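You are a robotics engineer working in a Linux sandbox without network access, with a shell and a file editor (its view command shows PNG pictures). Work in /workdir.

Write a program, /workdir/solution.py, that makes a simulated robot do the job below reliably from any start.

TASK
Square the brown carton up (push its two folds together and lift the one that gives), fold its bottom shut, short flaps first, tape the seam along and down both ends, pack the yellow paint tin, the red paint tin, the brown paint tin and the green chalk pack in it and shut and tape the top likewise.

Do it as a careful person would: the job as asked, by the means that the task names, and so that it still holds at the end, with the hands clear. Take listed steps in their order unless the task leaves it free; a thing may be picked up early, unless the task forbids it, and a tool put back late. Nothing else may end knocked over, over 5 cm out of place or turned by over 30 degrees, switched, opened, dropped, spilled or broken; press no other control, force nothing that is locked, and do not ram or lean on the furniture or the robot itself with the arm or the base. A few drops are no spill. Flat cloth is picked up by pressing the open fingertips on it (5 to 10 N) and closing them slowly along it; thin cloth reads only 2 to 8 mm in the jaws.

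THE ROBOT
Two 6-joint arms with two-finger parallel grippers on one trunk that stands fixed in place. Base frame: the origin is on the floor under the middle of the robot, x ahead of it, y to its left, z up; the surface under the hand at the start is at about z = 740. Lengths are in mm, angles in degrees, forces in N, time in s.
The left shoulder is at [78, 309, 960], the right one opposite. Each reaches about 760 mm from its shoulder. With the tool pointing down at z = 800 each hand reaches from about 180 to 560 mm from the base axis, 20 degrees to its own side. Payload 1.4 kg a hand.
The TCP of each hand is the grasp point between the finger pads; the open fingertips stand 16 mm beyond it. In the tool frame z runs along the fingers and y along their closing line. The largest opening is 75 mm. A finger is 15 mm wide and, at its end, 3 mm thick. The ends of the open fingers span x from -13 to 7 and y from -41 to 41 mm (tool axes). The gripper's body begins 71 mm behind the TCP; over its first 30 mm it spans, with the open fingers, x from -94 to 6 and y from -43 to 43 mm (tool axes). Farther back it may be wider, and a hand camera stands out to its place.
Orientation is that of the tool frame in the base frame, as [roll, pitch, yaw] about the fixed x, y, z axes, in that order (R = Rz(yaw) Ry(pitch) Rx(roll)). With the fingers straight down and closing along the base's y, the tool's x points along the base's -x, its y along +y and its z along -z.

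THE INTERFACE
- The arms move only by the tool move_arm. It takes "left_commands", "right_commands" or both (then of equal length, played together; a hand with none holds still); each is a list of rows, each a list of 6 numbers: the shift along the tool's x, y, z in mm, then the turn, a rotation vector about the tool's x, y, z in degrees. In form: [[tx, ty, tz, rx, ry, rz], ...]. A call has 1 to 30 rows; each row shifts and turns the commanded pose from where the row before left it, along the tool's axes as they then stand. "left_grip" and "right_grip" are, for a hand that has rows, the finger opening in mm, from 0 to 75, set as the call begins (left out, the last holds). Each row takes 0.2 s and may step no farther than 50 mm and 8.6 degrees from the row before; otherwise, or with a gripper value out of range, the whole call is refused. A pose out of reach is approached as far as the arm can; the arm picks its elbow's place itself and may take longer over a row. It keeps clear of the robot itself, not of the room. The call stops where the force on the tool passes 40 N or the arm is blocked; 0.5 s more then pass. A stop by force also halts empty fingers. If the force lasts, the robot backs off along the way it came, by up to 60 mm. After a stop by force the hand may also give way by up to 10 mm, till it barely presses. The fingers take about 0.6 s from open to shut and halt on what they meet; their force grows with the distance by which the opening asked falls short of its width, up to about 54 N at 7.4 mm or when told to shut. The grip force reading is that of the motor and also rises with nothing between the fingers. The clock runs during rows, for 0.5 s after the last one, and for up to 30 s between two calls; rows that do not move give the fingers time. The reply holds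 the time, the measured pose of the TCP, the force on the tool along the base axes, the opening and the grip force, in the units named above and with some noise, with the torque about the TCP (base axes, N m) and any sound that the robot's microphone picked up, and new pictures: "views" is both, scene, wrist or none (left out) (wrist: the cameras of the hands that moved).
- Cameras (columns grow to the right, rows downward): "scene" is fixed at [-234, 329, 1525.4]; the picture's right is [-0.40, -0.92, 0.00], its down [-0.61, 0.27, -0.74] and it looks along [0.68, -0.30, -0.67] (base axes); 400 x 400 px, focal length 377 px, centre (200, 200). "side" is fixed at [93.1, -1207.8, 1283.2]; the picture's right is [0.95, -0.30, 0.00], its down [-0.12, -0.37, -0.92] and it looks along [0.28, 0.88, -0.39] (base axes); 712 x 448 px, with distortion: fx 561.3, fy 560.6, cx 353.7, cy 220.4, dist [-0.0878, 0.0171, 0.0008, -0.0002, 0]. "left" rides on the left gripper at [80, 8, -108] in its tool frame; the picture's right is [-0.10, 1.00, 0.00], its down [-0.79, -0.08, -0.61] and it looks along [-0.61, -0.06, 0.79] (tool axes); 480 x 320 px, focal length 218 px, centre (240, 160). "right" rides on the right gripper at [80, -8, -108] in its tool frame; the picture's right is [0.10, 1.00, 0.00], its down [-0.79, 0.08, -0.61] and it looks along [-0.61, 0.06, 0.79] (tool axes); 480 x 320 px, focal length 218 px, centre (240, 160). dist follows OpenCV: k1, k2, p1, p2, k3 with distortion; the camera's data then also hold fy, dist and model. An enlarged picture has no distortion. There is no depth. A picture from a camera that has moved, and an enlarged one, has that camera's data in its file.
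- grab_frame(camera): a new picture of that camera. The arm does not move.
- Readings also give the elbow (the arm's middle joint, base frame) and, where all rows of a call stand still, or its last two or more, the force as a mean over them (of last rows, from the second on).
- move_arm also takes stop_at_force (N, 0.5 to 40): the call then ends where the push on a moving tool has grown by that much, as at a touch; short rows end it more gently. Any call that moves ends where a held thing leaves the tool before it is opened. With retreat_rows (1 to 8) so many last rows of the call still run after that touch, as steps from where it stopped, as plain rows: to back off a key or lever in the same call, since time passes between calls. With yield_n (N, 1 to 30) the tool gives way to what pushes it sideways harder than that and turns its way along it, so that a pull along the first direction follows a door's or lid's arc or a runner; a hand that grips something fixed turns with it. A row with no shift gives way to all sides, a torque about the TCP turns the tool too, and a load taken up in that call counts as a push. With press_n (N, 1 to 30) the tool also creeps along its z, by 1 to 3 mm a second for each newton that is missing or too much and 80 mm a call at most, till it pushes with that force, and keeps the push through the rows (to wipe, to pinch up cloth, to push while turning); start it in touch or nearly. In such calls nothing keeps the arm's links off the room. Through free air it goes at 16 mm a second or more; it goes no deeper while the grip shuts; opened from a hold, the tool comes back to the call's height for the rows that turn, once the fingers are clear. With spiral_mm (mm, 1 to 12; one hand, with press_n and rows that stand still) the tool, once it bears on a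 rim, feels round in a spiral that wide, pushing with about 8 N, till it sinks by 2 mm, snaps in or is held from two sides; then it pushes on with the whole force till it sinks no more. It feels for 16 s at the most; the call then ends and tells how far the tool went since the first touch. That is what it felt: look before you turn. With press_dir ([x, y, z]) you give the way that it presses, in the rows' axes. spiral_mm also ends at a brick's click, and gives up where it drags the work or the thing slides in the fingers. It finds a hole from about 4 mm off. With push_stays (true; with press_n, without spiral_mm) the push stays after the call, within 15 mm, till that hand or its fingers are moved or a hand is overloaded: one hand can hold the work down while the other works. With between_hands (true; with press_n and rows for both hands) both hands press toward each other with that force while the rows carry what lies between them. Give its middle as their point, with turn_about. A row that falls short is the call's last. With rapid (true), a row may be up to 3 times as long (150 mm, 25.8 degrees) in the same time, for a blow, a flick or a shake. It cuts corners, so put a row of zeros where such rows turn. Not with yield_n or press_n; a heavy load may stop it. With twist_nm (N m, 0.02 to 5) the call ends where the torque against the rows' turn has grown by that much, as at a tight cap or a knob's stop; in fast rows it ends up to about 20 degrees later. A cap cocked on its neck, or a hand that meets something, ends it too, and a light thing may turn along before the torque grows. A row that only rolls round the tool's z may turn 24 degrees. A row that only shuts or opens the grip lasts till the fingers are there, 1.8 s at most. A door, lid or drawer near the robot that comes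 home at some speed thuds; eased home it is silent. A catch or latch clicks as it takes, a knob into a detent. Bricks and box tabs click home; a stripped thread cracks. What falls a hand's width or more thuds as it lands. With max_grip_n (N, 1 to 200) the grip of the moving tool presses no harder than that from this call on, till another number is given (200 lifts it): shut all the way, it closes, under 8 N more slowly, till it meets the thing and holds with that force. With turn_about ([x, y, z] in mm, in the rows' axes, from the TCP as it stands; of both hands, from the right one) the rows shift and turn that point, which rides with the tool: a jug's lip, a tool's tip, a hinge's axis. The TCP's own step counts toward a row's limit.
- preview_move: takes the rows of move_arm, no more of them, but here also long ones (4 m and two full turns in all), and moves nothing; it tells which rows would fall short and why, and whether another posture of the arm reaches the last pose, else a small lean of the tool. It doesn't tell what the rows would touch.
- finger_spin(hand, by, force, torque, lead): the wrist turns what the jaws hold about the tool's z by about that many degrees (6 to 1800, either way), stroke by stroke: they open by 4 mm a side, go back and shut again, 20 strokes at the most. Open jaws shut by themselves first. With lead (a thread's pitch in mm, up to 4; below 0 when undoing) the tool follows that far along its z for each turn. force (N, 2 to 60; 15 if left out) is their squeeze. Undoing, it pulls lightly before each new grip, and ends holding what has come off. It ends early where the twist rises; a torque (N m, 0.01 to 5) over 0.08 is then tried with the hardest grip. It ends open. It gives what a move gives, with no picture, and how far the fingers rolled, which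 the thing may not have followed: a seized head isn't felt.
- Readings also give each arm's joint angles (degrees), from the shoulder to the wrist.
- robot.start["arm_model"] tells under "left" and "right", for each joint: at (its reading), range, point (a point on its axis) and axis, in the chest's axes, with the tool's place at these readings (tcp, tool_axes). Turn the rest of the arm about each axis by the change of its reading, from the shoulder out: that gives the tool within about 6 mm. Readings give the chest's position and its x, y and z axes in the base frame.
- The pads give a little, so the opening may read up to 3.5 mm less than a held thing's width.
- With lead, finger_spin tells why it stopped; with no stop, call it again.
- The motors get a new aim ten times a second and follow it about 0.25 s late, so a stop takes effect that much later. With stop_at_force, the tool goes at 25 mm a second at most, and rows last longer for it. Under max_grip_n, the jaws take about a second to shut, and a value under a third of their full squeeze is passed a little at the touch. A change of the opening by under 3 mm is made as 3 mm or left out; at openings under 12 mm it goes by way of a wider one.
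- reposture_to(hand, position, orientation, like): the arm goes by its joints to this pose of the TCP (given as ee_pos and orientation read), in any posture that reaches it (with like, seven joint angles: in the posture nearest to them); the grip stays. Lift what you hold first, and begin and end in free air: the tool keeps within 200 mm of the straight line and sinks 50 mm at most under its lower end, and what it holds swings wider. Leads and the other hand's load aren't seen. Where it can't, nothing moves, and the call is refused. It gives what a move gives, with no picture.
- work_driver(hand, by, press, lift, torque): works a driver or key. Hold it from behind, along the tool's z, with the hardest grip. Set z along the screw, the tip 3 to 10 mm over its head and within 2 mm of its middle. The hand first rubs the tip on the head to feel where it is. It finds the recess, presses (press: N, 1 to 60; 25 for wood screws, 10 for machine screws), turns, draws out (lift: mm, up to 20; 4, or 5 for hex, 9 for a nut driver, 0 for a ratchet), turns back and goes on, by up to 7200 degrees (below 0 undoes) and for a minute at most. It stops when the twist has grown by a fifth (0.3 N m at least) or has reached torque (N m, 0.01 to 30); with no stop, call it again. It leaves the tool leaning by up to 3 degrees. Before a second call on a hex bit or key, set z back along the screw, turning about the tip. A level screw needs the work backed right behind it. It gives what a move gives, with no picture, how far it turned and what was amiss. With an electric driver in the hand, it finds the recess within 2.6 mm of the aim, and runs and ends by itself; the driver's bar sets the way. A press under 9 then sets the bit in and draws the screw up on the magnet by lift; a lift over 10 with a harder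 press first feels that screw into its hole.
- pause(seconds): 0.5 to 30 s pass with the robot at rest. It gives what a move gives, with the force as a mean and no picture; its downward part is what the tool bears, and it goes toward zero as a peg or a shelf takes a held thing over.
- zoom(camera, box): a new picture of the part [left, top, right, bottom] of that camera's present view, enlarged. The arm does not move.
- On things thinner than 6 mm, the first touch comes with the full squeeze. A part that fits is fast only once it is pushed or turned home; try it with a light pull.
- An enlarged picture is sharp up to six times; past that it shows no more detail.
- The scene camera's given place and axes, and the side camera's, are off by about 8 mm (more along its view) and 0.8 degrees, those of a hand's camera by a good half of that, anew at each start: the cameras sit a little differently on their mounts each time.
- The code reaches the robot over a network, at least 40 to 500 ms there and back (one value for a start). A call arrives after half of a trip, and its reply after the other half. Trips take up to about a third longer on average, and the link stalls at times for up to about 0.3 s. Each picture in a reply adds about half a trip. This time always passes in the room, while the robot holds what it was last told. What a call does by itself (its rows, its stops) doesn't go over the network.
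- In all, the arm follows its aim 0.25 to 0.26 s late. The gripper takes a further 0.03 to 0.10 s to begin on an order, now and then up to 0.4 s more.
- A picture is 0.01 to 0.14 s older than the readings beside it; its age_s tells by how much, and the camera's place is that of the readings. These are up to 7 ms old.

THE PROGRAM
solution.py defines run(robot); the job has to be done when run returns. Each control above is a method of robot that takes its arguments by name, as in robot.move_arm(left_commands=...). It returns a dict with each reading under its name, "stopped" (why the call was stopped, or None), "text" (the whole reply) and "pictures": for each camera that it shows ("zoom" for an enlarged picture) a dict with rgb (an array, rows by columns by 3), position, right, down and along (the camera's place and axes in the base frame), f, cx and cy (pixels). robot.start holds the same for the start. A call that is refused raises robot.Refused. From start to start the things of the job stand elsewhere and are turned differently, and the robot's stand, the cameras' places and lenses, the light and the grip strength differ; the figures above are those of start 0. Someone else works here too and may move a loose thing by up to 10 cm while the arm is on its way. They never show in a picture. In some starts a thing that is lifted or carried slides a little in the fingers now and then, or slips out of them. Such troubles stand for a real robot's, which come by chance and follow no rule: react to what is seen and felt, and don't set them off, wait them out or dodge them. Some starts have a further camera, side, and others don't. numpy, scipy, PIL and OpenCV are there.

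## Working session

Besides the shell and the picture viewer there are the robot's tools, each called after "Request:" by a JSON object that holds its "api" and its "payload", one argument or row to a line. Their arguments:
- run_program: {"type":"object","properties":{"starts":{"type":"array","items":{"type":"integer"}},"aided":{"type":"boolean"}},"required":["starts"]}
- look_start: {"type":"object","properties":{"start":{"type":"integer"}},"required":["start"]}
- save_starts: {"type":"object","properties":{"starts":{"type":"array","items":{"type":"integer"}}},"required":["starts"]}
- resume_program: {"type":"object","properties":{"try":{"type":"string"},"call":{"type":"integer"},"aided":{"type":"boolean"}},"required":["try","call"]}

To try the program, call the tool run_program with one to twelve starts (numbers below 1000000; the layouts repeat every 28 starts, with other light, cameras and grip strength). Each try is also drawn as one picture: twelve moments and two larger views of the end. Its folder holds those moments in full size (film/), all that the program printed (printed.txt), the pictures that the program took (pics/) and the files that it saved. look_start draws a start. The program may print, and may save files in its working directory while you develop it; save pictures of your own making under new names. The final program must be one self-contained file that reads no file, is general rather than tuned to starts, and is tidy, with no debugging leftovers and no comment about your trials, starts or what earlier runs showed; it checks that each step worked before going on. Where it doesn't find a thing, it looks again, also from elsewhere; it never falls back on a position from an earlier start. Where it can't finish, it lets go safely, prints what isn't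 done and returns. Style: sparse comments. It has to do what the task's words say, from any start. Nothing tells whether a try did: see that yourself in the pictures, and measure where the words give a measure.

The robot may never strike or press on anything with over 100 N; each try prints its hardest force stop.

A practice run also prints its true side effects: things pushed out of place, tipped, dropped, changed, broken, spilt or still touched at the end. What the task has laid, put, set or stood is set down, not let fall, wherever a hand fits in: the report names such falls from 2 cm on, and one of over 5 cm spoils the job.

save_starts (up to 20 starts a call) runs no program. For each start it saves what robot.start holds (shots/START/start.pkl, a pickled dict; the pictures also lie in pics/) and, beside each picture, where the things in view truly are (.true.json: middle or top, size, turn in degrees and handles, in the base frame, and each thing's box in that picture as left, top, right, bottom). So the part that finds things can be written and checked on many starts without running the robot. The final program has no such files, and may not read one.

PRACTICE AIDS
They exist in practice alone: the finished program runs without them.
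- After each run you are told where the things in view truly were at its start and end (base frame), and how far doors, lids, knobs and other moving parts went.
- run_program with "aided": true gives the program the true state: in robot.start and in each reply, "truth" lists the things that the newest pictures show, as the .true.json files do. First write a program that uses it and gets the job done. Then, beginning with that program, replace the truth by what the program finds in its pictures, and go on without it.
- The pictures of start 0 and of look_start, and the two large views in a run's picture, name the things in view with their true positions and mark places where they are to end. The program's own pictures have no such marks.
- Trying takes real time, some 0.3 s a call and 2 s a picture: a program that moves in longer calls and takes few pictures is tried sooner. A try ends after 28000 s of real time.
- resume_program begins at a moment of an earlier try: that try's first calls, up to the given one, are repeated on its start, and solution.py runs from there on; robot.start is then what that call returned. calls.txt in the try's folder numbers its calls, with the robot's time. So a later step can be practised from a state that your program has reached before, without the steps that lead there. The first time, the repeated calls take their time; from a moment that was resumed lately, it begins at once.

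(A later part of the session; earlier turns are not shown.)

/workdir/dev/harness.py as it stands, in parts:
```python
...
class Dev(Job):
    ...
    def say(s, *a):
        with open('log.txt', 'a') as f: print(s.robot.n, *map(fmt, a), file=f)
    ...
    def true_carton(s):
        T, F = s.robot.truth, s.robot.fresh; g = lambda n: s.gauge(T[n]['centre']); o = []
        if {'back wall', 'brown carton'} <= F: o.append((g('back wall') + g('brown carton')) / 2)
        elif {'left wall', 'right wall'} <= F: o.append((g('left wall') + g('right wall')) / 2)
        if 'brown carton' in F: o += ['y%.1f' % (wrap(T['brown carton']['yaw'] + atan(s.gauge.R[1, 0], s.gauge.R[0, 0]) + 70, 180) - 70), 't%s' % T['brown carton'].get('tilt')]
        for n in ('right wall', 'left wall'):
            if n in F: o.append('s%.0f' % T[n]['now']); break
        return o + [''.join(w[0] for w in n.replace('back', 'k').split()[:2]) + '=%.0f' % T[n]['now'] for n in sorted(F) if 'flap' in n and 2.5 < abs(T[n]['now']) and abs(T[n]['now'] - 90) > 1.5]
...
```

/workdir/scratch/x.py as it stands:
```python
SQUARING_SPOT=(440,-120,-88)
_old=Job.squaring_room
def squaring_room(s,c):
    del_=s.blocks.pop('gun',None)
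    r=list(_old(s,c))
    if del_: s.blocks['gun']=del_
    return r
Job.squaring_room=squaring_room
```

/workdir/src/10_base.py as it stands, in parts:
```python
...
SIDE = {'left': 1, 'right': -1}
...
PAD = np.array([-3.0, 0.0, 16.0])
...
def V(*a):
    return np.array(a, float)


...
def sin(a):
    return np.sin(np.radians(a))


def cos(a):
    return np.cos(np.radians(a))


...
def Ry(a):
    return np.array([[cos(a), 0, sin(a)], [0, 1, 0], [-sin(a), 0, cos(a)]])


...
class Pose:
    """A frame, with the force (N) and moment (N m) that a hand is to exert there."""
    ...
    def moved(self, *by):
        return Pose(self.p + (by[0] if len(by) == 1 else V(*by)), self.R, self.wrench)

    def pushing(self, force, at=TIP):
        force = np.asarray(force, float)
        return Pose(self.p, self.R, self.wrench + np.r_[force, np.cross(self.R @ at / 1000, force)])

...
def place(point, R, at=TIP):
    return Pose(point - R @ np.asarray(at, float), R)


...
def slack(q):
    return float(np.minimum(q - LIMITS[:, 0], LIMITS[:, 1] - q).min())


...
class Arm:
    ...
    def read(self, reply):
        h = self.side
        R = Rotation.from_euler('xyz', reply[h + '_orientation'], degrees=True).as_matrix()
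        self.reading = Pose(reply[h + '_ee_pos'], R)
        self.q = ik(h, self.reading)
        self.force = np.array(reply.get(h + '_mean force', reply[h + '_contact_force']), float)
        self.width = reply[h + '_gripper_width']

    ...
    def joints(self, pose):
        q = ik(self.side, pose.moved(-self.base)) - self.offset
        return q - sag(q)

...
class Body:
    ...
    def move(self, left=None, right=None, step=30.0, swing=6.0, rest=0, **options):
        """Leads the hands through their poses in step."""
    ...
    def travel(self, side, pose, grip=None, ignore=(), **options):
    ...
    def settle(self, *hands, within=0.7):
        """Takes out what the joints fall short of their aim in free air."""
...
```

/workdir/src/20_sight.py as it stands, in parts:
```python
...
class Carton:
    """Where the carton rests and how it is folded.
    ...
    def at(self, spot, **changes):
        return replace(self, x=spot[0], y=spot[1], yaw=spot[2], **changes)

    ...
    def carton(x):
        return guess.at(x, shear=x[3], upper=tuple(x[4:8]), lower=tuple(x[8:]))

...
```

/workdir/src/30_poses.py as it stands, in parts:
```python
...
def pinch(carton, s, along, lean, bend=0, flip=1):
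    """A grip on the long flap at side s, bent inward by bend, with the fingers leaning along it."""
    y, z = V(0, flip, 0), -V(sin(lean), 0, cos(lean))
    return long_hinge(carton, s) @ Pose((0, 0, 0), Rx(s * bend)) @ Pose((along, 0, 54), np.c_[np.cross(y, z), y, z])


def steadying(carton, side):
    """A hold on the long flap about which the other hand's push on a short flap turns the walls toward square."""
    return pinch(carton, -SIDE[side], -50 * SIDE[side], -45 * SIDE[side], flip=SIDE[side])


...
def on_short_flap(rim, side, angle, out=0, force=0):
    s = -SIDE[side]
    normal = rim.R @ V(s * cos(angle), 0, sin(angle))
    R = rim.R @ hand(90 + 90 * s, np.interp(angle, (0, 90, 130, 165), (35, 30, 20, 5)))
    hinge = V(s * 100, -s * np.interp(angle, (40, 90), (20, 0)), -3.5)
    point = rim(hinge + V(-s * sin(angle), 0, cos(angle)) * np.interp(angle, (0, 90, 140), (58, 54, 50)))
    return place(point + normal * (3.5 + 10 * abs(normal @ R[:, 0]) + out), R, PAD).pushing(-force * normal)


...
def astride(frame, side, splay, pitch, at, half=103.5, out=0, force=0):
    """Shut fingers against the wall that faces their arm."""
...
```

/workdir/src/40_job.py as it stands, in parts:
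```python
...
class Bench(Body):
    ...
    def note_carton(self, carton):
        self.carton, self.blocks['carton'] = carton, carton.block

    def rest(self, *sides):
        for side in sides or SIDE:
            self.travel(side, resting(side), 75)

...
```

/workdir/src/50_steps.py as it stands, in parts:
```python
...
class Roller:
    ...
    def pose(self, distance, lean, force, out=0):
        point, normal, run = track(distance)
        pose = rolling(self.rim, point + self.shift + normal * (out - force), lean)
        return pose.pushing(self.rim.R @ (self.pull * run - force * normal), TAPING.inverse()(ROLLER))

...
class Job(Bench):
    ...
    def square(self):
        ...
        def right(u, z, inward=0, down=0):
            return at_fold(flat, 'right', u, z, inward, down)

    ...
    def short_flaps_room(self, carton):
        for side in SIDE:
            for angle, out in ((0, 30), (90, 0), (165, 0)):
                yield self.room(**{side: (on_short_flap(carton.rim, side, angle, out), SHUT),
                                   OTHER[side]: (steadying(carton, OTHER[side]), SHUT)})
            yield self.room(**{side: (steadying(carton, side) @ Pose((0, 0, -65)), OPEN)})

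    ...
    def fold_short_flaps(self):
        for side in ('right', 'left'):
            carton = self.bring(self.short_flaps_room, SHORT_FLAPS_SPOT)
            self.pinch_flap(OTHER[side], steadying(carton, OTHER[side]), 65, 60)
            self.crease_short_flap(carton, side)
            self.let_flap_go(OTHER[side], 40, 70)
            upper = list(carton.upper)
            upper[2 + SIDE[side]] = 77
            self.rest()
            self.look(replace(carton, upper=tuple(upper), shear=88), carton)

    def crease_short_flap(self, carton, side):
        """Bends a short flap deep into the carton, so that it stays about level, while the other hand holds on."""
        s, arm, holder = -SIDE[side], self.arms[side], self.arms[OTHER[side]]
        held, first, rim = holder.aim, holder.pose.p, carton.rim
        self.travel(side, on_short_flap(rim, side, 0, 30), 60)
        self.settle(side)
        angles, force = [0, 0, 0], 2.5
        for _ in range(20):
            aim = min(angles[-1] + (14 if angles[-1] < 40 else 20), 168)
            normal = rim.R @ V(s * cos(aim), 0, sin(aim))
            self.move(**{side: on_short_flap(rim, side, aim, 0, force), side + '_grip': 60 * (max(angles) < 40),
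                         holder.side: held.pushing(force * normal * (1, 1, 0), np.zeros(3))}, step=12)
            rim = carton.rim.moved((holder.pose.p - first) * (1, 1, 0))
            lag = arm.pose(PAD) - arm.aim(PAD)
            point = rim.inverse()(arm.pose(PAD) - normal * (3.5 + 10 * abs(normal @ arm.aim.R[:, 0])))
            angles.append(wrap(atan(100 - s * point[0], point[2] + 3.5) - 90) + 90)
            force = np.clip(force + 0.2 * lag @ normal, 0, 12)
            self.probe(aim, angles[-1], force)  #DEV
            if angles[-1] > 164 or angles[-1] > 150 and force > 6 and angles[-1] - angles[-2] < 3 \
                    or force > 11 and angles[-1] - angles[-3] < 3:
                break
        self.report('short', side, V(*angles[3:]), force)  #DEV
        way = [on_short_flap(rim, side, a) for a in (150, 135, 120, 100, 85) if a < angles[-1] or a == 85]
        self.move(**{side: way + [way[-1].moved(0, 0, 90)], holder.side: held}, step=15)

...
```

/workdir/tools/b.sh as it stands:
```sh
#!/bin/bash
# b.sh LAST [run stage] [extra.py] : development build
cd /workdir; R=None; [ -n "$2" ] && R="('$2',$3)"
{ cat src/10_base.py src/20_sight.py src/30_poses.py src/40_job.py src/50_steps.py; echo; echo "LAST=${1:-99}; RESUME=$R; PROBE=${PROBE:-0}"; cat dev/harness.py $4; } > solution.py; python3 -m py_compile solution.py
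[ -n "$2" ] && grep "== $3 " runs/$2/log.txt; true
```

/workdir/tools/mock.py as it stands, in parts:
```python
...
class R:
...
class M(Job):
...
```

```bash
cd /workdir; cat runs/094_start6/log.txt
```

```text
245 == 3 fold the bottom's short flaps t430 real 0 cpu 0
245 station short_flaps_room [405   0 -90] 10.00 2.42
248 pinch left 2.50
259 look [406 7 -89.2 r0 s73 U1,0,-3,1 L-1,-0,0,1] 0.95 | true [402.5   5.6 861. ] y-89.4 t90 s74 kb=-5
259 station short_flaps_room [405   0 -90] 10.00 10
262 pinch left 2.50
270    probe 14 23.00 0.95 | [403.6  21.1 862. ] y-89.4 t90 s88 kb=-5 rb=3
272    probe 37.00 31.96 1.53 | [404.2  24.6 861. ] y-89.4 t90 s90 kb=-5 rb=8
274    probe 45.96 39.36 2.55 | [404.2  25.1 861. ] y-89.4 t90 s90 kb=-5 rb=12
276    probe 53.36 45.44 3.55 | [404.2  25.1 861. ] y-89.4 t90 s90 kb=-5 rb=14
278    probe 65.44 63.73 3.68 | [405.3  42.1 861. ] y-88.4 t90 s102 kb=-5 rb=15
280    probe 83.73 85.15 3.48 | [406.8  43.1 861. ] y-88.4 t90 s102 kb=-5 rb=17
282    probe 105.15 103.62 3.75 | [408.3  44.1 861.5] y-88.4 t90 s101 kb=-5 kt=4 rb=20
284    probe 123.62 114.09 4.66 | [410.3  45.1 861. ] y-88.4 t90 s100 kb=-5 kt=5 rb=23
286    probe 134.09 138.31 4.58 | [410.3  45.6 861. ] y-88.4 t90 s100 kb=-5 kt=5 rb=25
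288    probe 158.31 184.36 3.85 | [411.8  46.6 861. ] y-87.4 t90 s98 kb=-5 kt=7 rb=32
288 short right [ 23.   32.   39.4  45.4  63.7  85.1 103.6 114.1 138.3 184.4] 3.85
299 look [410 30 -88.1 r0 s86 U0,16,-4,-1 L-2,0,1,1] 0.87 | true [407.7  29.1 861. ] y-88.4 t90 s87 kb=-5 rb=14
299 station short_flaps_room [390  30 -96] 9.47 6.00
302 pinch right 2.50
310    probe 14 21.13 1.50 | [404.7  26.6 861. ] y-88.4 t90 s89 lb=10 rb=14
312    probe 35.13 24.97 3.16 | [404.7  24.6 861. ] y-88.4 t90 s91 lb=14 rb=14
314    probe 38.97 33.55 4.12 | [404.7  24.1 861. ] y-88.4 t90 s91 lb=21 rb=14
316    probe 47.55 43.62 4.80 | [404.7  24.1 861.5] y-88.4 t90 s91 lb=32 rb=14
318    probe 63.62 63.26 4.85 | [403.1  22.1 861. ] y-87.4 t90 s92 lb=53 rb=14
320    probe 83.26 76.19 6.11 | [402.6  22.1 861. ] y-87.4 t90 s92 lb=63 rb=14
322    probe 96.19 92.89 6.71 | [401.6  22.1 861. ] y-87.4 t90 s92 lb=83 rb=14
324    probe 112.89 116.60 6.20 | [401.6  22.1 861. ] y-87.4 t90 s92 lb=108 rb=14
326    probe 136.60 145.42 4.84 | [401.7  29.6 861. ] y-88.4 t90 s86 lb=133 rb=14
328    probe 165.42 153.97 6.80 | [404.7  29.6 861. ] y-89.4 t90 s86 lb=135 rb=14
330    probe 168 159.59 8.05 | [405.2  29.1 861. ] y-89.4 t90 s86 lb=137 rb=14
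332    probe 168 164.05 8.65 | [406.2  29.6 861. ] y-90.4 t90 s86 lb=137 rb=14
332 short left [ 21.1  25.   33.5  43.6  63.3  76.2  92.9 116.6 145.4 154.  159.6 164.1] 8.65
333 SHORT 333 (row 3 (row 3: the arm would meet the other arm; short by 4.0 mm and 1.0 degrees))
333 STOP None
333   NEAR 8
333 FAILED (, line 1520, in fold_short_flaps , line 1550, in crease_short_flap , line 361, in move , line 1765, in send , line 437, in send) Trouble('the arm was stopped (by the other arm)')
```

```bash
cd /workdir; python3 - <<'E'
p='src/30_poses.py'; s=open(p).read()
s=s.replace("pinch(carton, -SIDE[side], -50 * SIDE[side], -45 * SIDE[side], flip=SIDE[side])","pinch(carton, -SIDE[side], -60 * SIDE[side], -48 * SIDE[side], flip=SIDE[side])")
s=s.replace("np.interp(angle, (0, 90, 130, 165), (35, 30, 20, 5))","np.interp(angle, (90, 130, 165), (35, 22, 5))")
open(p,'w').write(s)
p='src/50_steps.py'; s=open(p).read()
s=s.replace("for angle, out in ((0, 30), (90, 0), (165, 0)):","for angle, out in ((0, 55), (90, 0), (130, 0), (165, 0)):")
s=s.replace("""        held, first, rim = holder.aim, holder.pose.p, carton.rim
        self.travel(side, on_short_flap(rim, side, 0, 30), 60)
        self.settle(side)
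        angles, force = [0, 0, 0], 2.5
""","""        held, first = holder.aim, holder.pose.p
        rim = square = carton.rim @ Pose(-s * V(70 * cos(carton.shear), 70 * sin(carton.shear) - 70, 0))
        self.travel(side, on_short_flap(rim, side, 0, 30 + max(0, 82 * cos(carton.shear))), 60)
        self.settle(side)
        angles, force = [-14, -14, -14], 2
""")
s=s.replace("rim = carton.rim.moved((holder.pose.p - first) * (1, 1, 0))","rim = square.moved((holder.pose.p - first) * (1, 1, 0))")
s=s.replace("""            if angles[-1] > 164 or angles[-1] > 150 and force > 6 and angles[-1] - angles[-2] < 3 \\
                    or force > 11 and angles[-1] - angles[-3] < 3:""","""            if angles[-1] > 152 or force > 11 and angles[-1] - angles[-3] < 3:""")
s=s.replace("60 * (max(angles) < 40)","60 * (max(angles) < 45)")
open(p,'w').write(s)
E
cat > scratch/t.py <<'E'
import sys; sys.argv=['x','none','0']; exec(open('tools/mock.py').read())
j=M(R()); j.blocks={}
for yaw in (-84,-90,-96):
  for y in (-30,0,30):
    c=Carton(405,y,yaw,0,88); print(yaw,y,V(*j.short_flaps_room(c)))
E
python3 scratch/t.py; PROBE=1 tools/b.sh 4 091_start6 3 scratch/x.py
```

```text
-84 -30 [19. 19. 19.  9. 45. 11. 33. 32. 27. -1.]
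-84 0 [22. 22. 22. 10. 40. 14. 34. 32. 25.  3.]
-84 30 [20. 20. 20. 12. 35. 17. 35. 31. 22.  6.]
-90 -30 [20. 29. 29. 11. 37. 17. 38. 36. 28. 12.]
-90 0 [17. 32. 32. 13. 32. 21. 40. 36. 26. 16.]
-90 30 [14. 32. 32. 15. 26. 24. 41. 35. 24. 20.]
-96 -30 [13. 35. 31. 15. 28. 23. 44. 39. 29. 22.]
-96 0 [10. 34. 32. 17. 23. 27. 42. 39. 27. 26.]
-96 30 [ 7. 33. 32. 19. 17. 30. 37. 37. 25. 30.]
245 == 3 fold the bottom's short flaps t430 real 41 cpu 2
```

Request:
{"api": "resume_program", "payload": {
  "try": "094_start6",
  "call": 245,
  "aided": true
}}

```text
start 6: the program ran to its end; ended at 568 s after 98 calls; force stops 0; side effects: none; picture: runs/095_start6/film.png
truly, at the start (base frame, mm): brown carton middle [420.0, -60.0, 742.0], turned -90.0 degrees; yellow paint tin middle [457.0, 199.0, 759.0], turned 2.0 degrees; brown carton inside top [375.0, -60.0, 813.0], turned -90.0 degrees; red paint tin middle [604.0, 130.0, 759.0], turned -175.0 degrees; brown paint tin middle [474.0, 302.0, 759.0], turned -159.0 degrees; green chalk pack middle [342.0, 296.0, 753.0], turned -70.0 degrees; brown carton left bottom flap middle [338.0, -30.0, 748.0], turned to 0.0 degrees (shut 90.0, open 0.0); brown carton front bottom flap middle [334.0, -60.0, 742.0], turned to 0.0 degrees (shut 90.0, open 0.0); brown carton left wall middle [420.0, -30.0, 748.0], turned to 2.0 degrees (shut 90.0, open 0.0); brown carton back bottom flap middle [334.0, -200.0, 751.0], turned to 0.0 degrees (shut 90.0, open 0.0); brown carton right bottom flap middle [338.0, -230.0, 744.0], turned to -0.0 degrees (shut 90.0, open 0.0); brown carton back wall middle [420.0, -200.0, 751.0], turned to 178.0 degrees (shut 90.0, open 0.0); brown carton left top flap middle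 [502.0, -30.0, 748.0], turned to 0.0 degrees (shut 90.0, open 0.0); brown carton front top flap middle [506.0, -60.0, 742.0], turned to 0.0 degrees (shut 90.0, open 0.0); brown carton right wall middle [420.0, -230.0, 744.0], turned to 2.0 degrees (shut 90.0, open 0.0); brown carton back top flap middle [506.0, -200.0, 751.0], turned to 0.0 degrees (shut 90.0, open 0.0)
truly, at the end (base frame, mm): brown carton middle [337.0, 22.0, 861.0], turned -89.0 degrees; yellow paint tin middle [460.0, 440.0, 759.0], turned 17.0 degrees; brown carton inside top [409.0, 23.0, 906.0], turned -89.0 degrees; red paint tin middle [365.0, 440.0, 759.0], turned 172.0 degrees; brown paint tin middle [474.0, 302.0, 759.0], turned -159.0 degrees; green chalk pack middle [342.0, 296.0, 753.0], turned -70.0 degrees; red tape gun middle [398.0, -512.0, 769.0], turned 55.0 degrees; brown carton left wall middle [407.0, 122.0, 861.0], turned to 87.2 degrees (shut 90.0, open 0.0); brown carton left bottom flap middle [406.0, 88.0, 920.0], turned to 70.6 degrees (shut 90.0, open 0.0); brown carton right wall middle [411.0, -82.0, 861.0], turned to 87.2 degrees (shut 90.0, open 0.0); brown carton right bottom flap middle [412.0, -48.0, 918.0], turned to 74.3 degrees (shut 90.0, open 0.0); brown carton front bottom flap middle [337.0, 22.0, 948.0], turned to -0.7 degrees (shut 90.0, open 0.0); brown carton left top flap middle [407.0, 122.0, 779.0], turned to 0.0 degrees (shut 90.0, open 0.0); brown carton right top flap middle [411.0, -82.0, 779.0], turned to -0.0 degrees (shut 90.0, open 0.0); brown carton back bottom flap middle [484.0, 18.0, 948.0], turned to -5.2 degrees (shut 90.0, open 0.0)
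truly, parts that move: brown carton left bottom flap turns from 90 (shut) to 0 (open) degrees: 0 at the start, 0 to 136.2 on the way, 70.6 at the end; brown carton front bottom flap turns from 90 (shut) to 0 (open) degrees: 0 at the start, -0.8 to 0.4 on the way, -0.7 at the end; brown carton left wall turns from 90 (shut) to 0 (open) degrees: 2 at the start, 2 to 92.6 on the way, 87.2 at the end; brown carton back bottom flap turns from 90 (shut) to 0 (open) degrees: 0 at the start, -5.2 to 0 on the way, -5.2 at the end; brown carton right bottom flap turns from 90 (shut) to 0 (open) degrees: -0 at the start, -0 to 133.8 on the way, 74.3 at the end; brown carton back wall turns from 90 (shut) to 0 (open) degrees: 178 at the start, 87.4 to 178 on the way, 92.8 at the end; brown carton left top flap turns from 90 (shut) to 0 (open) degrees: 0 at the start, 0 to 0 on the way, 0 at the end; brown carton front top flap turns from 90 (shut) to 0 (open) degrees: 0 at the start, -0.2 to 1.3 on the way, 1.3 at the end
done 343
```

```bash
cd /workdir; cat runs/095_start6/log.txt
```

```text
245 == 3 fold the bottom's short flaps t430 real 0 cpu 0
245 station short_flaps_room [405   0 -90] 10.00 2.86
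248 pinch left 2.50
259 look [406 6 -89.3 r0 s73 U1,-1,-3,-0 L-1,0,0,2] 0.96 | true [403.    5.6 861. ] y-89.4 t90 s74 kb=-5
259 station short_flaps_room [405   0 -90] 10.00 10
262 pinch left 2.50
270    probe 0 6.13 0.94 | [406.6  22.1 862. ] y-89.4 t90 s88 kb=-5 rb=3
272    probe 20.13 14.82 1.87 | [406.7  25.1 862. ] y-89.4 t90 s90 kb=-5 rb=10
274    probe 28.82 23.09 2.90 | [406.7  25.1 862. ] y-89.4 t90 s90 kb=-5 rb=18
276    probe 37.09 31.80 3.88 | [406.7  25.1 862. ] y-89.4 t90 s90 kb=-5 rb=27
278    probe 45.80 43.51 4.30 | [406.7  25.1 862. ] y-89.4 t90 s90 kb=-5 rb=39
280    probe 63.51 64.13 4.15 | [408.2  25.6 861. ] y-88.4 t90 s90 kb=-5 rb=58
282    probe 84.13 85.00 4.00 | [408.7  26.6 861. ] y-88.4 t90 s90 kb=-5 rb=78
284    probe 105.00 109.85 3.21 | [408.7  26.6 861. ] y-88.4 t90 s90 kb=-5 rb=102
286    probe 129.85 128.33 3.59 | [408.7  22.6 861. ] y-88.4 t90 s87 kb=-5 rb=116
288    probe 148.33 143.20 4.44 | [408.6  21.6 861. ] y-88.4 t90 s86 kb=-5 rb=127
290    probe 163.20 151.75 6.10 | [407.6  20.6 861. ] y-89.4 t90 s86 kb=-5 rb=131
292    probe 168 158.38 7.46 | [407.1  20.6 861. ] y-89.4 t90 s86 kb=-5 rb=134
292 short right [  6.1  14.8  23.1  31.8  43.5  64.1  85.  109.8 128.3 143.2 151.8 158.4] 7.46
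303 look [410 21 -89.2 r0 s86 U1,77,-3,-1 L-1,0,-0,2] 0.90 | true [407.6  19.6 861. ] y-89.4 t90 s86 kb=-5 rb=74
303 station short_flaps_room [405   0 -90] 10.00 10
306 pinch right 2.50
314    probe 0 11.22 0.32 | [406.1  19.1 862. ] y-89.4 t90 s89 lb=4 rb=74
316    probe 25.22 15.60 1.71 | [405.1  15.6 862. ] y-89.4 t90 s91 lb=10 rb=74
318    probe 29.60 22.60 3.17 | [405.1  15.1 862. ] y-89.4 t90 s91 lb=15 rb=74
320    probe 36.60 32.01 4.11 | [405.1  14.6 861. ] y-89.4 t90 s91 lb=24 rb=74
322    probe 46.01 44.66 4.38 | [405.1  14.6 861. ] y-89.4 t90 s91 lb=38 rb=74
324    probe 64.66 64.79 4.34 | [404.1  14.6 861. ] y-88.4 t90 s91 lb=59 rb=74
326    probe 84.79 82.79 4.71 | [404.1  13.1 861. ] y-89.4 t90 s93 lb=75 rb=74
328    probe 102.79 103.94 4.59 | [404.1  13.1 861. ] y-89.4 t90 s93 lb=96 rb=74
330    probe 123.94 127.16 4.13 | [404.1  13.1 861. ] y-89.4 t90 s92 lb=119 rb=74
332    probe 147.16 152.19 3.34 | [404.1  20.1 861. ] y-89.4 t90 s87 lb=136 rb=74
332 short left [ 11.2  15.6  22.6  32.   44.7  64.8  82.8 103.9 127.2 152.2] 3.34
343 look [406 21 -89.0 r0 s87 U0,78,-6,77 L-0,1,-0,1] 0.96 | true [404.1  20.1 861. ] y-89.4 t90 s87 kb=-5 lb=71 rb=74
343 == 4 fold the bottom's long flaps t568 real 100 cpu 2
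```

```bash
cd /workdir; sed -i 's/upper\[2 + SIDE\[side\]\] = 77/upper[2 + SIDE[side]] = 73/' src/50_steps.py; tools/b.sh 6 095_start6 4
```

```text
343 == 4 fold the bottom's long flaps t568 real 100 cpu 2
```

Request:
{"api": "resume_program", "payload": {
  "try": "095_start6",
  "call": 343,
  "aided": true
}}

```text
start 6: the program ran to its end; ended at 1213 s after 356 calls; force stops 0; side effects: none; picture: runs/096_start6/film.png
truly, at the start (base frame, mm): brown carton middle [420.0, -60.0, 742.0], turned -90.0 degrees; yellow paint tin middle [457.0, 199.0, 759.0], turned 2.0 degrees; brown carton inside top [375.0, -60.0, 813.0], turned -90.0 degrees; red paint tin middle [604.0, 130.0, 759.0], turned -175.0 degrees; brown paint tin middle [474.0, 302.0, 759.0], turned -159.0 degrees; green chalk pack middle [342.0, 296.0, 753.0], turned -70.0 degrees; brown carton left bottom flap middle [338.0, -30.0, 748.0], turned to 0.0 degrees (shut 90.0, open 0.0); brown carton front bottom flap middle [334.0, -60.0, 742.0], turned to 0.0 degrees (shut 90.0, open 0.0); brown carton left wall middle [420.0, -30.0, 748.0], turned to 2.0 degrees (shut 90.0, open 0.0); brown carton back bottom flap middle [334.0, -200.0, 751.0], turned to 0.0 degrees (shut 90.0, open 0.0); brown carton right bottom flap middle [338.0, -230.0, 744.0], turned to -0.0 degrees (shut 90.0, open 0.0); brown carton back wall middle [420.0, -200.0, 751.0], turned to 178.0 degrees (shut 90.0, open 0.0); brown carton left top flap middle [502.0, -30.0, 748.0], turned to 0.0 degrees (shut 90.0, open 0.0); brown carton front top flap middle [506.0, -60.0, 742.0], turned to 0.0 degrees (shut 90.0, open 0.0); brown carton right wall middle [420.0, -230.0, 744.0], turned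 to 2.0 degrees (shut 90.0, open 0.0); brown carton back top flap middle [506.0, -200.0, 751.0], turned to 0.0 degrees (shut 90.0, open 0.0)
truly, at the end (base frame, mm): brown carton middle [430.0, -127.0, 861.0], turned -26.0 degrees; yellow paint tin middle [460.0, 440.0, 759.0], turned 17.0 degrees; brown carton inside top [462.0, -63.0, 906.0], turned -26.0 degrees; red paint tin middle [365.0, 440.0, 759.0], turned 172.0 degrees; brown paint tin middle [474.0, 302.0, 759.0], turned -159.0 degrees; green chalk pack middle [342.0, 296.0, 753.0], turned -70.0 degrees; red tape gun middle [398.0, -511.0, 769.0], turned 57.0 degrees; brown carton front bottom flap middle [446.0, -95.0, 912.0], turned to 90.3 degrees (shut 90.0, open 0.0); brown carton left bottom flap middle [404.0, -36.0, 908.0], turned to 90.0 degrees (shut 90.0, open 0.0); brown carton right bottom flap middle [525.0, -92.0, 908.0], turned to 90.0 degrees (shut 90.0, open 0.0); brown carton front top flap middle [431.0, -127.0, 775.0], turned to 1.2 degrees (shut 90.0, open 0.0); brown carton right wall middle [556.0, -109.0, 861.0], turned to 87.3 degrees (shut 90.0, open 0.0); brown carton left wall middle [373.0, -19.0, 861.0], turned to 87.3 degrees (shut 90.0, open 0.0); brown carton back bottom flap middle [483.0, -33.0, 912.0], turned to 90.3 degrees (shut 90.0, open 0.0)
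truly, parts that move: brown carton left bottom flap turns from 90 (shut) to 0 (open) degrees: 0 at the start, 0 to 136.2 on the way, 90 at the end; brown carton front bottom flap turns from 90 (shut) to 0 (open) degrees: 0 at the start, -1.3 to 90.4 on the way, 90.3 at the end; brown carton left wall turns from 90 (shut) to 0 (open) degrees: 2 at the start, 2 to 92.6 on the way, 87.3 at the end; brown carton back bottom flap turns from 90 (shut) to 0 (open) degrees: 0 at the start, -5.2 to 90.3 on the way, 90.3 at the end; brown carton right bottom flap turns from 90 (shut) to 0 (open) degrees: -0 at the start, -0 to 133.8 on the way, 90 at the end; brown carton back wall turns from 90 (shut) to 0 (open) degrees: 178 at the start, 87.4 to 178 on the way, 92.7 at the end; brown carton left top flap turns from 90 (shut) to 0 (open) degrees: 0 at the start, 0 to 0 on the way, 0 at the end; brown carton front top flap turns from 90 (shut) to 0 (open) degrees: 0 at the start, -1.8 to 1.9 on the way, 1.2 at the end
done 699
```

```bash
cd /workdir; cat runs/096_start6/log.txt | cut -c1-220
```

```text
343 == 4 fold the bottom's long flaps t568 real 0 cpu 0
343 station long_flaps_room [ 480 -120  -85] 10.00 -20.40
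343 drag [406.4  20.6 -89. ] [ 480. -120.  -85.] (0 103.50) ((65 195) (65 150)) [21.4 17.2]
363 look [411 -131 -81.2 r0 s88 U7,79,-5,77 L0,1,0,-0] 0.86 | true [ 409.1 -129.4  861. ] y-81.4 t90 s87 kb=-5 lb=70 rb=74
363 station long_flaps_room [ 480 -120  -85] 10.00 5.83
363 drag [ 411.3 -130.7  -81.2] [ 480. -120.  -85.] (0 103.50) ((65 195) (55 150)) [21.9 18.6]
383 look [413 -129 -80.3 r0 s88 U6,80,-5,77 L0,1,-0,-0] 0.85 | true [ 411.7 -126.9  861. ] y-80.4 t90 s87 kb=-5 lb=70 rb=74
383 station long_flaps_room [ 480 -120  -85] 10.00 5.42
383 drag [ 413.  -129.4  -80.3] [ 480. -120.  -85.] (0 103.50) ((65 195) (55 150)) [23.2 20.2]
403 look [417 -129 -80.4 r0 s88 U1,80,-5,77 L0,1,-0,-0] 0.90 | true [ 414.7 -127.5  861. ] y-80.4 t90 s87 kb=-5 lb=70 rb=74
403 station long_flaps_room [ 480 -120  -85] 10.00 6.03
403 drag [ 416.6 -129.5  -80.4] [ 480. -120.  -85.] (0 103.50) ((65 195) (55 150)) [22.4 19.1]
423 look [416 -129 -80.7 r0 s88 U1,81,-5,77 L1,1,-1,-0] 0.88 | true [ 414.2 -126.4  861. ] y-81.4 t90 s87 kb=-5 lb=70 rb=74
434 pinch left 2.50
448 look [417 -126 -81.3 r0 s88 U-0,81,41,78 L-0,1,-1,1] 0.94 | true [ 414.7 -125.   861. ] y-81.4 t90 s87 kb=39 lb=82
448 station long_flaps_room [ 480 -120  -85] 10.00 6.20
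448 drag [ 417.2 -125.5  -81.3] [ 480. -120.  -85.] (0 103.50) ((65 195) (55 150)) [22.  18.6]
468 look [418 -127 -81.2 r0 s88 U-32,81,39,77 L1,1,-0,0] 0.62 | true [ 416.7 -125.   861. ] y-81.4 t90 s87 kb=39 lb=82 rb=88
474 look [420 -124 -80.8 r0 s86 U-0,86,40,77 L-0,1,0,1] 0.83 | true [ 416.7 -125.   861. ] y-81.4 t90 s87 kb=39 lb=82 rb=88
474 station long_flaps_room [ 480 -120  -85] 10.00 6.41
474 drag [ 419.6 -124.4  -80.8] [ 480. -120.  -85.] (0 103.50) ((65 210) (55 150)) [19.4 16. ]
494 look [426 -126 -81.2 r0 s88 U1,90,39,77 L0,1,0,0] 0.82 | true [ 423.7 -125.   861. ] y-82.4 t90 s87 kb=39 lb=82 rb=88
494 station long_flaps_room [ 480 -120  -85] 10.00 7.38
494 drag [ 425.8 -126.3  -81.2] [ 480. -120.  -85.] (0 103.50) ((65 195) (55 150)) [22.9 19.5]
514 look [426 -127 -81.5 r0 s88 U1,91,39,76 L1,1,0,0] 0.85 | true [ 424.7 -125.5  861. ] y-82.4 t90 s87 kb=38 lb=82 rb=88
514 station long_flaps_room [ 480 -120  -85] 10.00 7.60
514 drag [ 425.7 -126.8  -81.5] [ 480. -120.  -85.] (0 103.50) ((65 195) (55 150)) [22.5 19.1]
534 look [425 -128 -81.2 r0 s88 U1,90,39,76 L1,1,1,-0] 0.85 | true [ 422.7 -125.5  861. ] y-81.4 t90 s87 kb=38 lb=82 rb=88
545 pinch left 2.50
559 look [427 -124 -80.6 r0 s88 U41,90,41,77 L1,1,0,1] 0.92 | true [ 424.7 -123.5  861. ] y-81.4 t90 s87 kb=39 fb=39 lb=88 rb=88
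559 == 5 tape the bottom t982 real 235 cpu 9
559 station taping_room [460 -60 -28] 10.00 -336.27
559 drag [ 426.8 -124.4  -80.6] [420. -30. -48.] (0 103.50) ((55 210) (45 135)) [16.2 12.5]
578 look [421 -31 -46.2 r0 s87 U40,90,41,78 L0,1,0,-1] 0.98 | true [417.8 -31.  861. ] y-46.4 t90 s87 kb=39 fb=39 lb=88 rb=88
578 station taping_room [460 -60 -28] 10.00 -20.70
578 drag [420.8 -31.  -46.2] [460. -60. -28.] (-90 73.50) ((45 120) (55 210)) [16.5 20.1]
598 look [461 -61 -27.8 r0 s87 U40,90,42,84 L0,1,0,-1] 0.86 | true [457.6 -62.2 861. ] y-28.4 t90 s87 kb=39 fb=39 lb=88 rb=88
598 station taping_room [460 -60 -28] 10.00 10
600 close gun [ 404.  -474.    55.9  744.8] [ 404.1 -477.2   55.7  741.3] 0.86 0.93 true [ 403.5 -477.5  769. ] 55.00 0
602 close gun [ 404.1 -477.2   55.7  741.3] [ 406.  -473.2   56.1  740.3] 0.87 0.91 true [ 403.5 -477.5  769. ] 55.00 0
635 roll [-171.8    0.     7. ] [-3.6 -8.8  2.   0. ] [0. 0. 0.] rip
636 roll [-161.8    0.     7. ] [-2.6 -0.9  0.   0.8] [-8.8 -1.  -0. ] rip
637 roll [-151.8    0.     7. ] [ 0.3 -0.1 -0.1  0.6] [-9.8 -1.  -0. ] 
638 roll [-141.8    0.     7. ] [ 0.2 -0.4 -0.   0.6] [-9.9 -1.  -0. ] rip
639 roll [-133.8    0.     7. ] [-0.8 -0.5 -0.1  0.6] [-10.3  -1.   -0. ] 
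640 roll [-130.     0.     1.5] [-9.2 -2.   1.2  0.6] [-10.8  -0.9  -0. ] 
641 roll [-120.     0.     1.5] [-3.9 -1.9 -0.6 -0.2] [-10.8  -1.5  -0. ] 
642 roll [-110.     0.     1.5] [-0.3 -1.6 -0.3 -0.5] [-10.8  -1.2  -0. ] 
643 roll [-100.     0.     1.5] [ 6.  -2.  -1.4 -0.5] [-10.8  -1.   -0. ] 
644 roll [-88.    0.    1.5] [-0.2 -3.2 -0.2 -0. ] [-10.8  -0.3  -0. ] 
645 roll [-88.   0.   7.] [ 0.4 -1.   1.2 -0. ] [-10.8  -0.2  -0. ] rip
646 roll [-76.   0.   7.] [ 7.6 -0.1  1.4  0. ] [-10.8  -0.9  -1. ] 
647 roll [-63.   0.   7.] [2.5 0.  0.2 0.6] [-10.8  -1.6  -1.1] rip
648 roll [-50.   0.   7.] [-1.4  0.1 -0.2  0.8] [-10.8  -1.6  -1.1] rip
649 roll [-35.   0.   7.] [-1.4  0.1 -0.8  0.7] [-10.8  -1.5  -1. ] rip
652 roll [-20.    6.7   7. ] [-3.  -0.6 -0.1  0.6] [-10.8  -1.2  -0.8] rip
653 roll [-5.  13.3  7. ] [-0.7 -0.6 -0.8  0.4] [-10.8  -1.1  -1.4] rip
654 roll [10. 20.  7.] [ 1.1 -1.  -0.8  0.3] [-10.8  -0.7  -2. ] rip
655 roll [25.  26.7  7. ] [-1.2 -0.5 -0.6  0.4] [-10.8  -0.3  -2.9] rip
656 roll [40.  33.3  7. ] [ 0.8 -0.8 -1.   0.3] [-10.8  -0.   -3.5] rip
657 roll [55. 40.  7.] [-0.5 -0.4  0.1  0.4] [-10.8   0.5  -4.2] rip
658 roll [70.  46.7  7. ] [ 0.6 -1.  -0.2  0.3] [-10.8   0.4  -4.7] rip
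659 roll [82. 52.  7.] [-0.3 -0.3  0.8  0.4] [-10.8   0.5  -5.6] rip
667 roll [90.  55.7  7. ] [ 1.2 -0.4  0.5  0.3] [-10.8   0.1  -5.9] 
668 roll [95.  58.   1.5] [-8.9 -5.   3.7  0.4] [-10.8  -0.1  -6.4] 
669 roll [105.   58.    1.5] [-1.7 -5.1 -4.  -0.3] [-10.8  -2.   -6.4] 
670 roll [115.   58.    1.5] [ 3.6 -6.2 -6.8 -0.4] [-10.8   0.   -6.4] 
671 roll [125.   58.    1.5] [ 8.2 -6.2 -1.8 -0.1] [-10.8   3.4  -6.4] 
672 roll [137.   58.    1.5] [ 1.  -6.9 -1.   0.5] [-10.8   4.3  -6.4] 
673 roll [137.  58.   7.] [ -0.9 -10.5  -3.3   0.6] [-10.8   4.8   0. ] rip
674 roll [146.  58.   7.] [ 3.3 -0.6  8.1  0.5] [-0.3  6.4 -0. ] 
675 roll [155.  58.   7.] [ 4.1 -0.3  5.8  0.8] [ 0.2  2.3 -0. ] 
676 roll [164.  58.   7.] [0.6 0.2 2.2 1.1] [ 0.6 -0.6 -0. ] 
677 roll [171.8  58.    7. ] [-0.1  0.   0.9  1.2] [ 0.4 -1.7 -0. ] 
678 roll [171.8  52.    5. ] [-1.8 -0.9 -2.1  1.2] [ 0.4 -2.1 -0. ] rip
679 roll [171.8  46.    5. ] [-2.5 -0.2 -0.8  1. ] [ 1.3 -1.1 -0. ] 
680   heard snap
680 roll [171.8  40.    5. ] [-1.8  1.2 -0.1  0.8] [ 1.5 -0.7 -0. ] snap
699 look [461 -63 -25.9 r0 s86 U90,90,90,90 L1,1,1,-0] 0.88 | true [459.1 -64.2 861. ] y-26.4 t90 s87
699 == 6 turn the carton over t1213 real 405 cpu 11
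```

View /workdir/runs/096_start6/film.png

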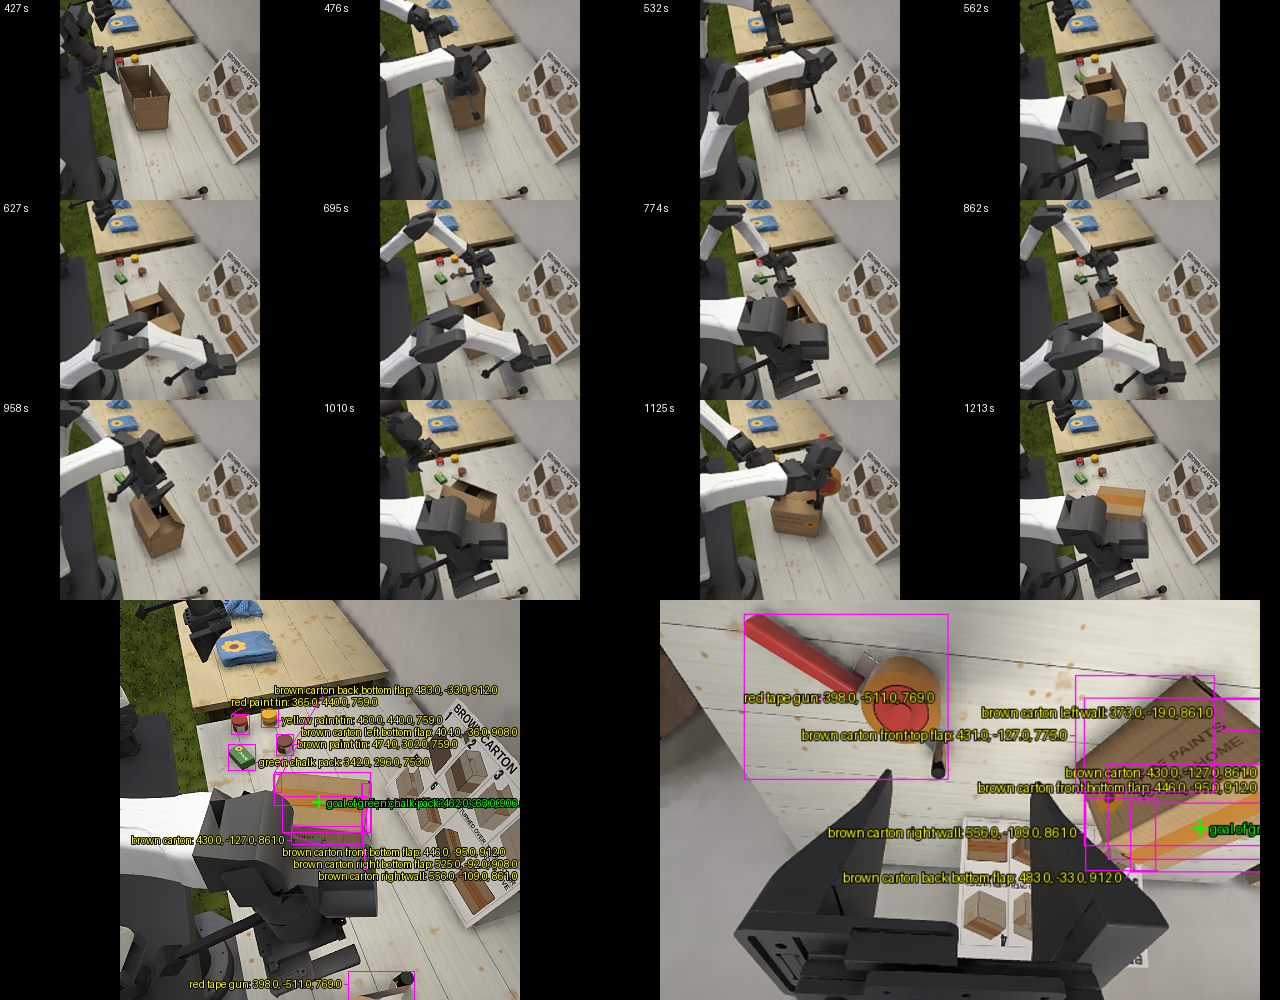

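```bash
cd /workdir; grep -E "^(34[3-9]|35[0-9]|36[3-9]|37[0-8]) " runs/096_start6/trace.txt | cut -c1-170
```

```text
344 l tip [404.2 148.9 847.9] err [ 3.  -2.1  0.1] rot [ 0.5 -1.  -0.3] F [0. 0. 0.] [0.5 0.2 1.1] w 0.0
345 r tip [ 406.8 -108.7  843.2] err [ 0.8  1.3 -2.3] rot [-0.3  0.1 -0.4] F [0. 0. 0.] [ 1.2 -1.7  1.2] w 0.0
346 l tip [398.4 152.  846.9] err [-2.8  1.  -0.9] rot [-0.3  0.8  0.4] F [0. 0. 0.] [ 1.4 -0.1  0.4] w 0.0
346 r tip [ 405.3 -110.7  844.3] err [-0.7 -0.8 -1.1] rot [-0.   0.3 -0. ] F [0. 0. 0.] [ 1.6  0.9 -3. ] w 0.0
347 l tip [400.3 150.2 848.6] err [-0.8 -0.8  0.8] rot [-0.2  0.4 -0.1] F [0. 0. 0.] [-3.9 -1.1  0. ] w 0.0
347 r tip [ 405.2 -108.6  844.9] err [-0.9  1.4 -0.6] rot [0.  0.2 0.2] F [0. 0. 0.] [-1.8  0.6 -2.7] w 0.0
348 l tip [403.4 152.1 847.7] err [ 2.2  1.1 -0.1] rot [-0.2 -0.2  0.3] F [0. 0. 0.] [ 1.4 -0.4 -1.3] w 0.0
348 r tip [ 405.4 -111.6  845.6] err [-0.6 -1.6  0.1] rot [ 0.3  0.3 -0. ] F [0. 0. 0.] [-3.4  2.  -1.1] w 0.0
349 l tip [400.3 150.8 847.2] err [-0.8 -0.2 -0.5] rot [ 0.   0.3 -0.1] F [0. 0. 0.] [ 2.6  1.8 -1.2] w 0.0
349 r tip [ 407.2 -109.1  847.3] err [1.2 0.8 1.8] rot [ 0.1 -0.3  0. ] F [0. 0. 0.] [ 4.2 -1.2 -2.2] w 0.0
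350 l tip [400.5 150.8 847.1] err [-0.7 -0.2 -0.6] rot [ 0.   0.2 -0.1] F [0. 0. 0.] [ 2.2  1.7 -0.6] w 0.0
350 r tip [ 404.6 -110.5  845. ] err [-1.4 -0.5 -0.5] rot [-0.1  0.   0.1] F [0. 0. 0.] [-1.3  1.4 -1.1] w 0.0
351 l tip [399.7 128.2 845.1] err [-1.9 -1.8 -2.7] rot [ 0.4  0.1 -0.4] F [0. 0. 0.] [ 7.1  3.9 -4.1] w 0.0
351 r tip [404.7 -86.  847. ] err [-0.9  2.9  1.5] rot [ 0.1 -0.3  0.4] F [0. 0. 0.] [ 1.2 -1.9  2. ] w 0.0
352 l tip [398.5 122.2 847.5] err [-3.2 -3.8 -0.2] rot [-0.4  0.3 -0.6] F [ 0.1 -8.   0. ] [ 4.1  9.2 -2.2] w 0.0
352 r tip [402.1 -80.6 847.4] err [-3.5  4.4  1.9] rot [0.5 0.2 0.9] F [-0.1  8.   0. ] [ 3.  -8.3  1.8] w 0.0
353 l tip [465.1 -20.9 851.3] err [-2.8 -5.7  3.5] rot [-0.4 -0.2 -0.9] F [ 0.7 -8.   0. ] [-5.9  7.3  2.1] w 0.0
353 r tip [ 485.5 -221.7  846.5] err [-1.1  3.6  1. ] rot [ 0.2  0.1 -0. ] F [-0.7  8.   0. ] [-5.6 -1.6  0.7] w 0.0
354 l tip [467.5 -14.7 849.7] err [-0.2 -2.6  1.9] rot [ 0.  -0.5 -0.7] F [0. 0. 0.] [-0.8 -1.4  0.6] w 0.0
354 r tip [ 488.6 -228.3  846.2] err [1.8 0.  0.7] rot [-0.  -0.2  0. ] F [0. 0. 0.] [ 2.9 -1.2  0.2] w 0.0
355 l tip [467.8  11.3 842.7] err [ 2.1  1.5 -5.1] rot [0.8 0.4 0.5] F [0. 0. 0.] [ 9.6 -2.  -2.7] w 0.0
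355 r tip [ 490.1 -249.4  846.4] err [1.4 0.9 0.9] rot [ 0.2 -0.  -0.4] F [0. 0. 0.] [-8.9  6.8  1.6] w 0.0
356 l tip [ 303.2  400.1 1024.1] err [ 0.5  0.2 -0.1] rot [ 0.1 -0.2  0.2] F [0. 0. 0.] [-1.7 -1.1 -0.4] w 74.9
357 r tip [ 303.3 -402.3 1021.9] err [ 0.6 -2.3 -2.4] rot [-0.  -0.1 -0.2] F [0. 0. 0.] [ 4.6 -1.4  2.8] w 74.9
358 l tip [ 381.8   -0.3 1055.5] err [-1.6 -2.  -0.9] rot [ 0.2  0.1 -0.3] F [0. 0. 0.] [-6.4  3.8 -4.6] w 74.9
363 r tip [ 302.7 -399.6 1023.6] err [-0.1  0.4 -0.7] rot [-0.2  0.  -0.4] F [0. 0. 0.] [2.6 0.8 3. ] w 74.9
364 l tip [388.1  -3.8 845.5] err [-0.3 -1.6 -2.3] rot [ 0.4 -0.2 -0.2] F [0. 0. 0.] [1.7 1.3 2.9] w 0.0
365 r tip [ 427.9 -259.   846.2] err [-0.7  1.   0.7] rot [-0.5  0.1 -0.1] F [0. 0. 0.] [-2.9  3.3  0.8] w 0.0
366 l tip [390.7  -0.7 847.2] err [ 2.3  1.5 -0.6] rot [0.  0.2 0.3] F [0. 0. 0.] [-1.7 -1.4 -1. ] w 0.0
366 r tip [ 428.  -260.7  843.2] err [-0.7 -0.6 -2.3] rot [-0.   0.4  0.2] F [0. 0. 0.] [-5.   3.6  0. ] w 0.0
367 l tip [388.7  -2.2 846.8] err [ 0.3  0.  -1. ] rot [-0.2  0.2  0.3] F [0. 0. 0.] [ 1.2 -0.2 -0.1] w 0.0
367 r tip [ 428.7 -260.3  844.8] err [ 0.1 -0.3 -0.7] rot [0.3 0.2 0.1] F [0. 0. 0.] [ 0.9  0.5 -0.9] w 0.0
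368 l tip [385.2  -2.1 845.2] err [-3.2  0.1 -2.6] rot [ 0.4  0.6 -0.4] F [0. 0. 0.] [-2.4 -0.1 -2.3] w 0.0
368 r tip [ 428.8 -258.8  843.8] err [ 0.1  1.3 -1.7] rot [ 0.1 -0.   0.1] F [0. 0. 0.] [ 4.8 -2.6 -0.8] w 0.0
369 l tip [391.6  -1.5 848.6] err [3.2 0.7 0.8] rot [-0.2 -0.2  0.3] F [0. 0. 0.] [ 0.9 -1.2 -2. ] w 0.0
369 r tip [ 429.1 -260.5  845.9] err [ 0.4 -0.4  0.4] rot [ 0.1 -0.1 -0.1] F [0. 0. 0.] [ 5.7 -3.1 -2.1] w 0.0
370 l tip [387.6  -2.7 848.1] err [-0.8 -0.5  0.3] rot [ 0.  -0.2 -0.2] F [0. 0. 0.] [ 1.9 -0.4 -0.8] w 0.0
371 l tip [388.6 -24.8 853.6] err [-3.1 -1.9  5.8] rot [-0.5 -0.4 -0.6] F [0. 0. 0.] [-5.3  3.6  2.5] w 0.0
371 r tip [ 424.8 -239.1  844.8] err [-0.6  0.2 -0.7] rot [-0.2 -0.1 -0.3] F [0. 0. 0.] [ 5.1 -4.2 -1.8] w 0.0
372 l tip [389.5 -30.8 852.4] err [-2.7 -3.9  4.6] rot [-0.7 -0.7 -0.9] F [ 1.2 -7.9  0. ] [-5.5  9.3  1.1] w 0.0
372 r tip [ 422.1 -229.9  848.3] err [-2.7  5.5  2.8] rot [ 1.3  0.8 -0.1] F [-1.2  7.9  0. ] [ 4.8 -8.7 -1.5] w 0.0
373 l tip [467.6 -17.9 852.3] err [-0.3 -2.7  4.5] rot [-0.5 -0.5 -0.3] F [ 0.7 -8.   0. ] [-12.5   7.3   2.6] w 0.0
373 r tip [ 486.3 -219.   850.1] err [-0.3  6.3  4.6] rot [ 1.2 -0.2  0.5] F [-0.7  8.   0. ] [-5.3 -5.   0.3] w 0.0
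374 l tip [470.4 -12.6 850.7] err [ 2.7 -0.4  2.9] rot [-0.2 -0.6 -0.1] F [0. 0. 0.] [ 0.9 -0.9  0.1] w 0.0
374 r tip [ 487.9 -225.7  848.7] err [1.  2.6 3.2] rot [ 0.3 -0.4  0.2] F [0. 0. 0.] [-7.2  4.   0.6] w 0.0
375 l tip [467.   10.4 841.8] err [ 1.2  0.7 -6. ] rot [0.4 0.3 0.4] F [0. 0. 0.] [ 6.  -1.4 -2.1] w 0.0
375 r tip [ 490.3 -252.2  847.3] err [ 1.5 -2.   1.8] rot [ 0.2 -0.1 -0.4] F [0. 0. 0.] [-6.2  4.2  0.7] w 0.0
376 l tip [ 304.6  401.8 1024.5] err [1.9 1.8 0.3] rot [ 0.2 -0.2  0.4] F [0. 0. 0.] [ 4.2 -0.1  2.1] w 74.9
377 r tip [ 302.3 -399.  1022.9] err [-0.5  0.9 -1.3] rot [ 0.2  0.  -0.3] F [0. 0. 0.] [ 5.  -0.4  3.4] w 74.5
378 l tip [ 380.8   -1.2 1057. ] err [-1.8 -2.8  0.7] rot [ 0.1  0.2 -0.6] F [0. 0. 0.] [-6.7  3.8 -4.7] w 74.9
```

```bash
cd /workdir; cat > scratch/e.py <<'E'
def where(s):
    s.robot.fresh=set(); s.robot.grab_frame(camera='scene'); t=s.true_carton()
    return t[0][:2]+(2.5,0.5), float(t[1][1:])
def exp(s):
    s.rest()
    p,yaw=where(s)
    for pitch in (120,150,180):
      for splay in (35,45,55,65):
        for ty in (-8,0,8):
            c=s.carton.at((*p,yaw)); s.note_carton(c)
            d=25 if p[0]<420 else -25
            def P(f,out=0,force=0):
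                r=astride(f,'right',splay,pitch,(0,-50),103.5,out,0)
                r=place(r(PAD),r.R@Ry(ty),PAD).pushing(-force*f.R[:,0],PAD)
                return dict(left=astride(f,'left',65,195,(0,-50),103.5,out,force),right=r)
            if slack(s.right.joints(P(c.rim,20)['right']))<0: s.say(pitch,splay,ty,'limit'); continue
            for h,q in P(c.rim,20).items(): s.travel(h,q,0)
            f2=c.rim@Pose((0,d,0))
            ways=[P(c.rim,4),P(c.rim,0,8),P(f2,0,8),P(f2,3),P(f2,20)]
            s.move(**{h:[w[h] for w in ways] for h in SIDE},step=10)
            q,yaw=where(s); s.say(pitch,splay,ty,d,'moved %.0f'%((q-p)@c.rim.R[:2,1]/d*100),yaw); p=q
Dev.steps=lambda s:[('x',lambda:exp(s))]*6
E
tools/b.sh 5 095_start6 4 scratch/e.py
```

```text
343 == 4 fold the bottom's long flaps t568 real 100 cpu 2
```

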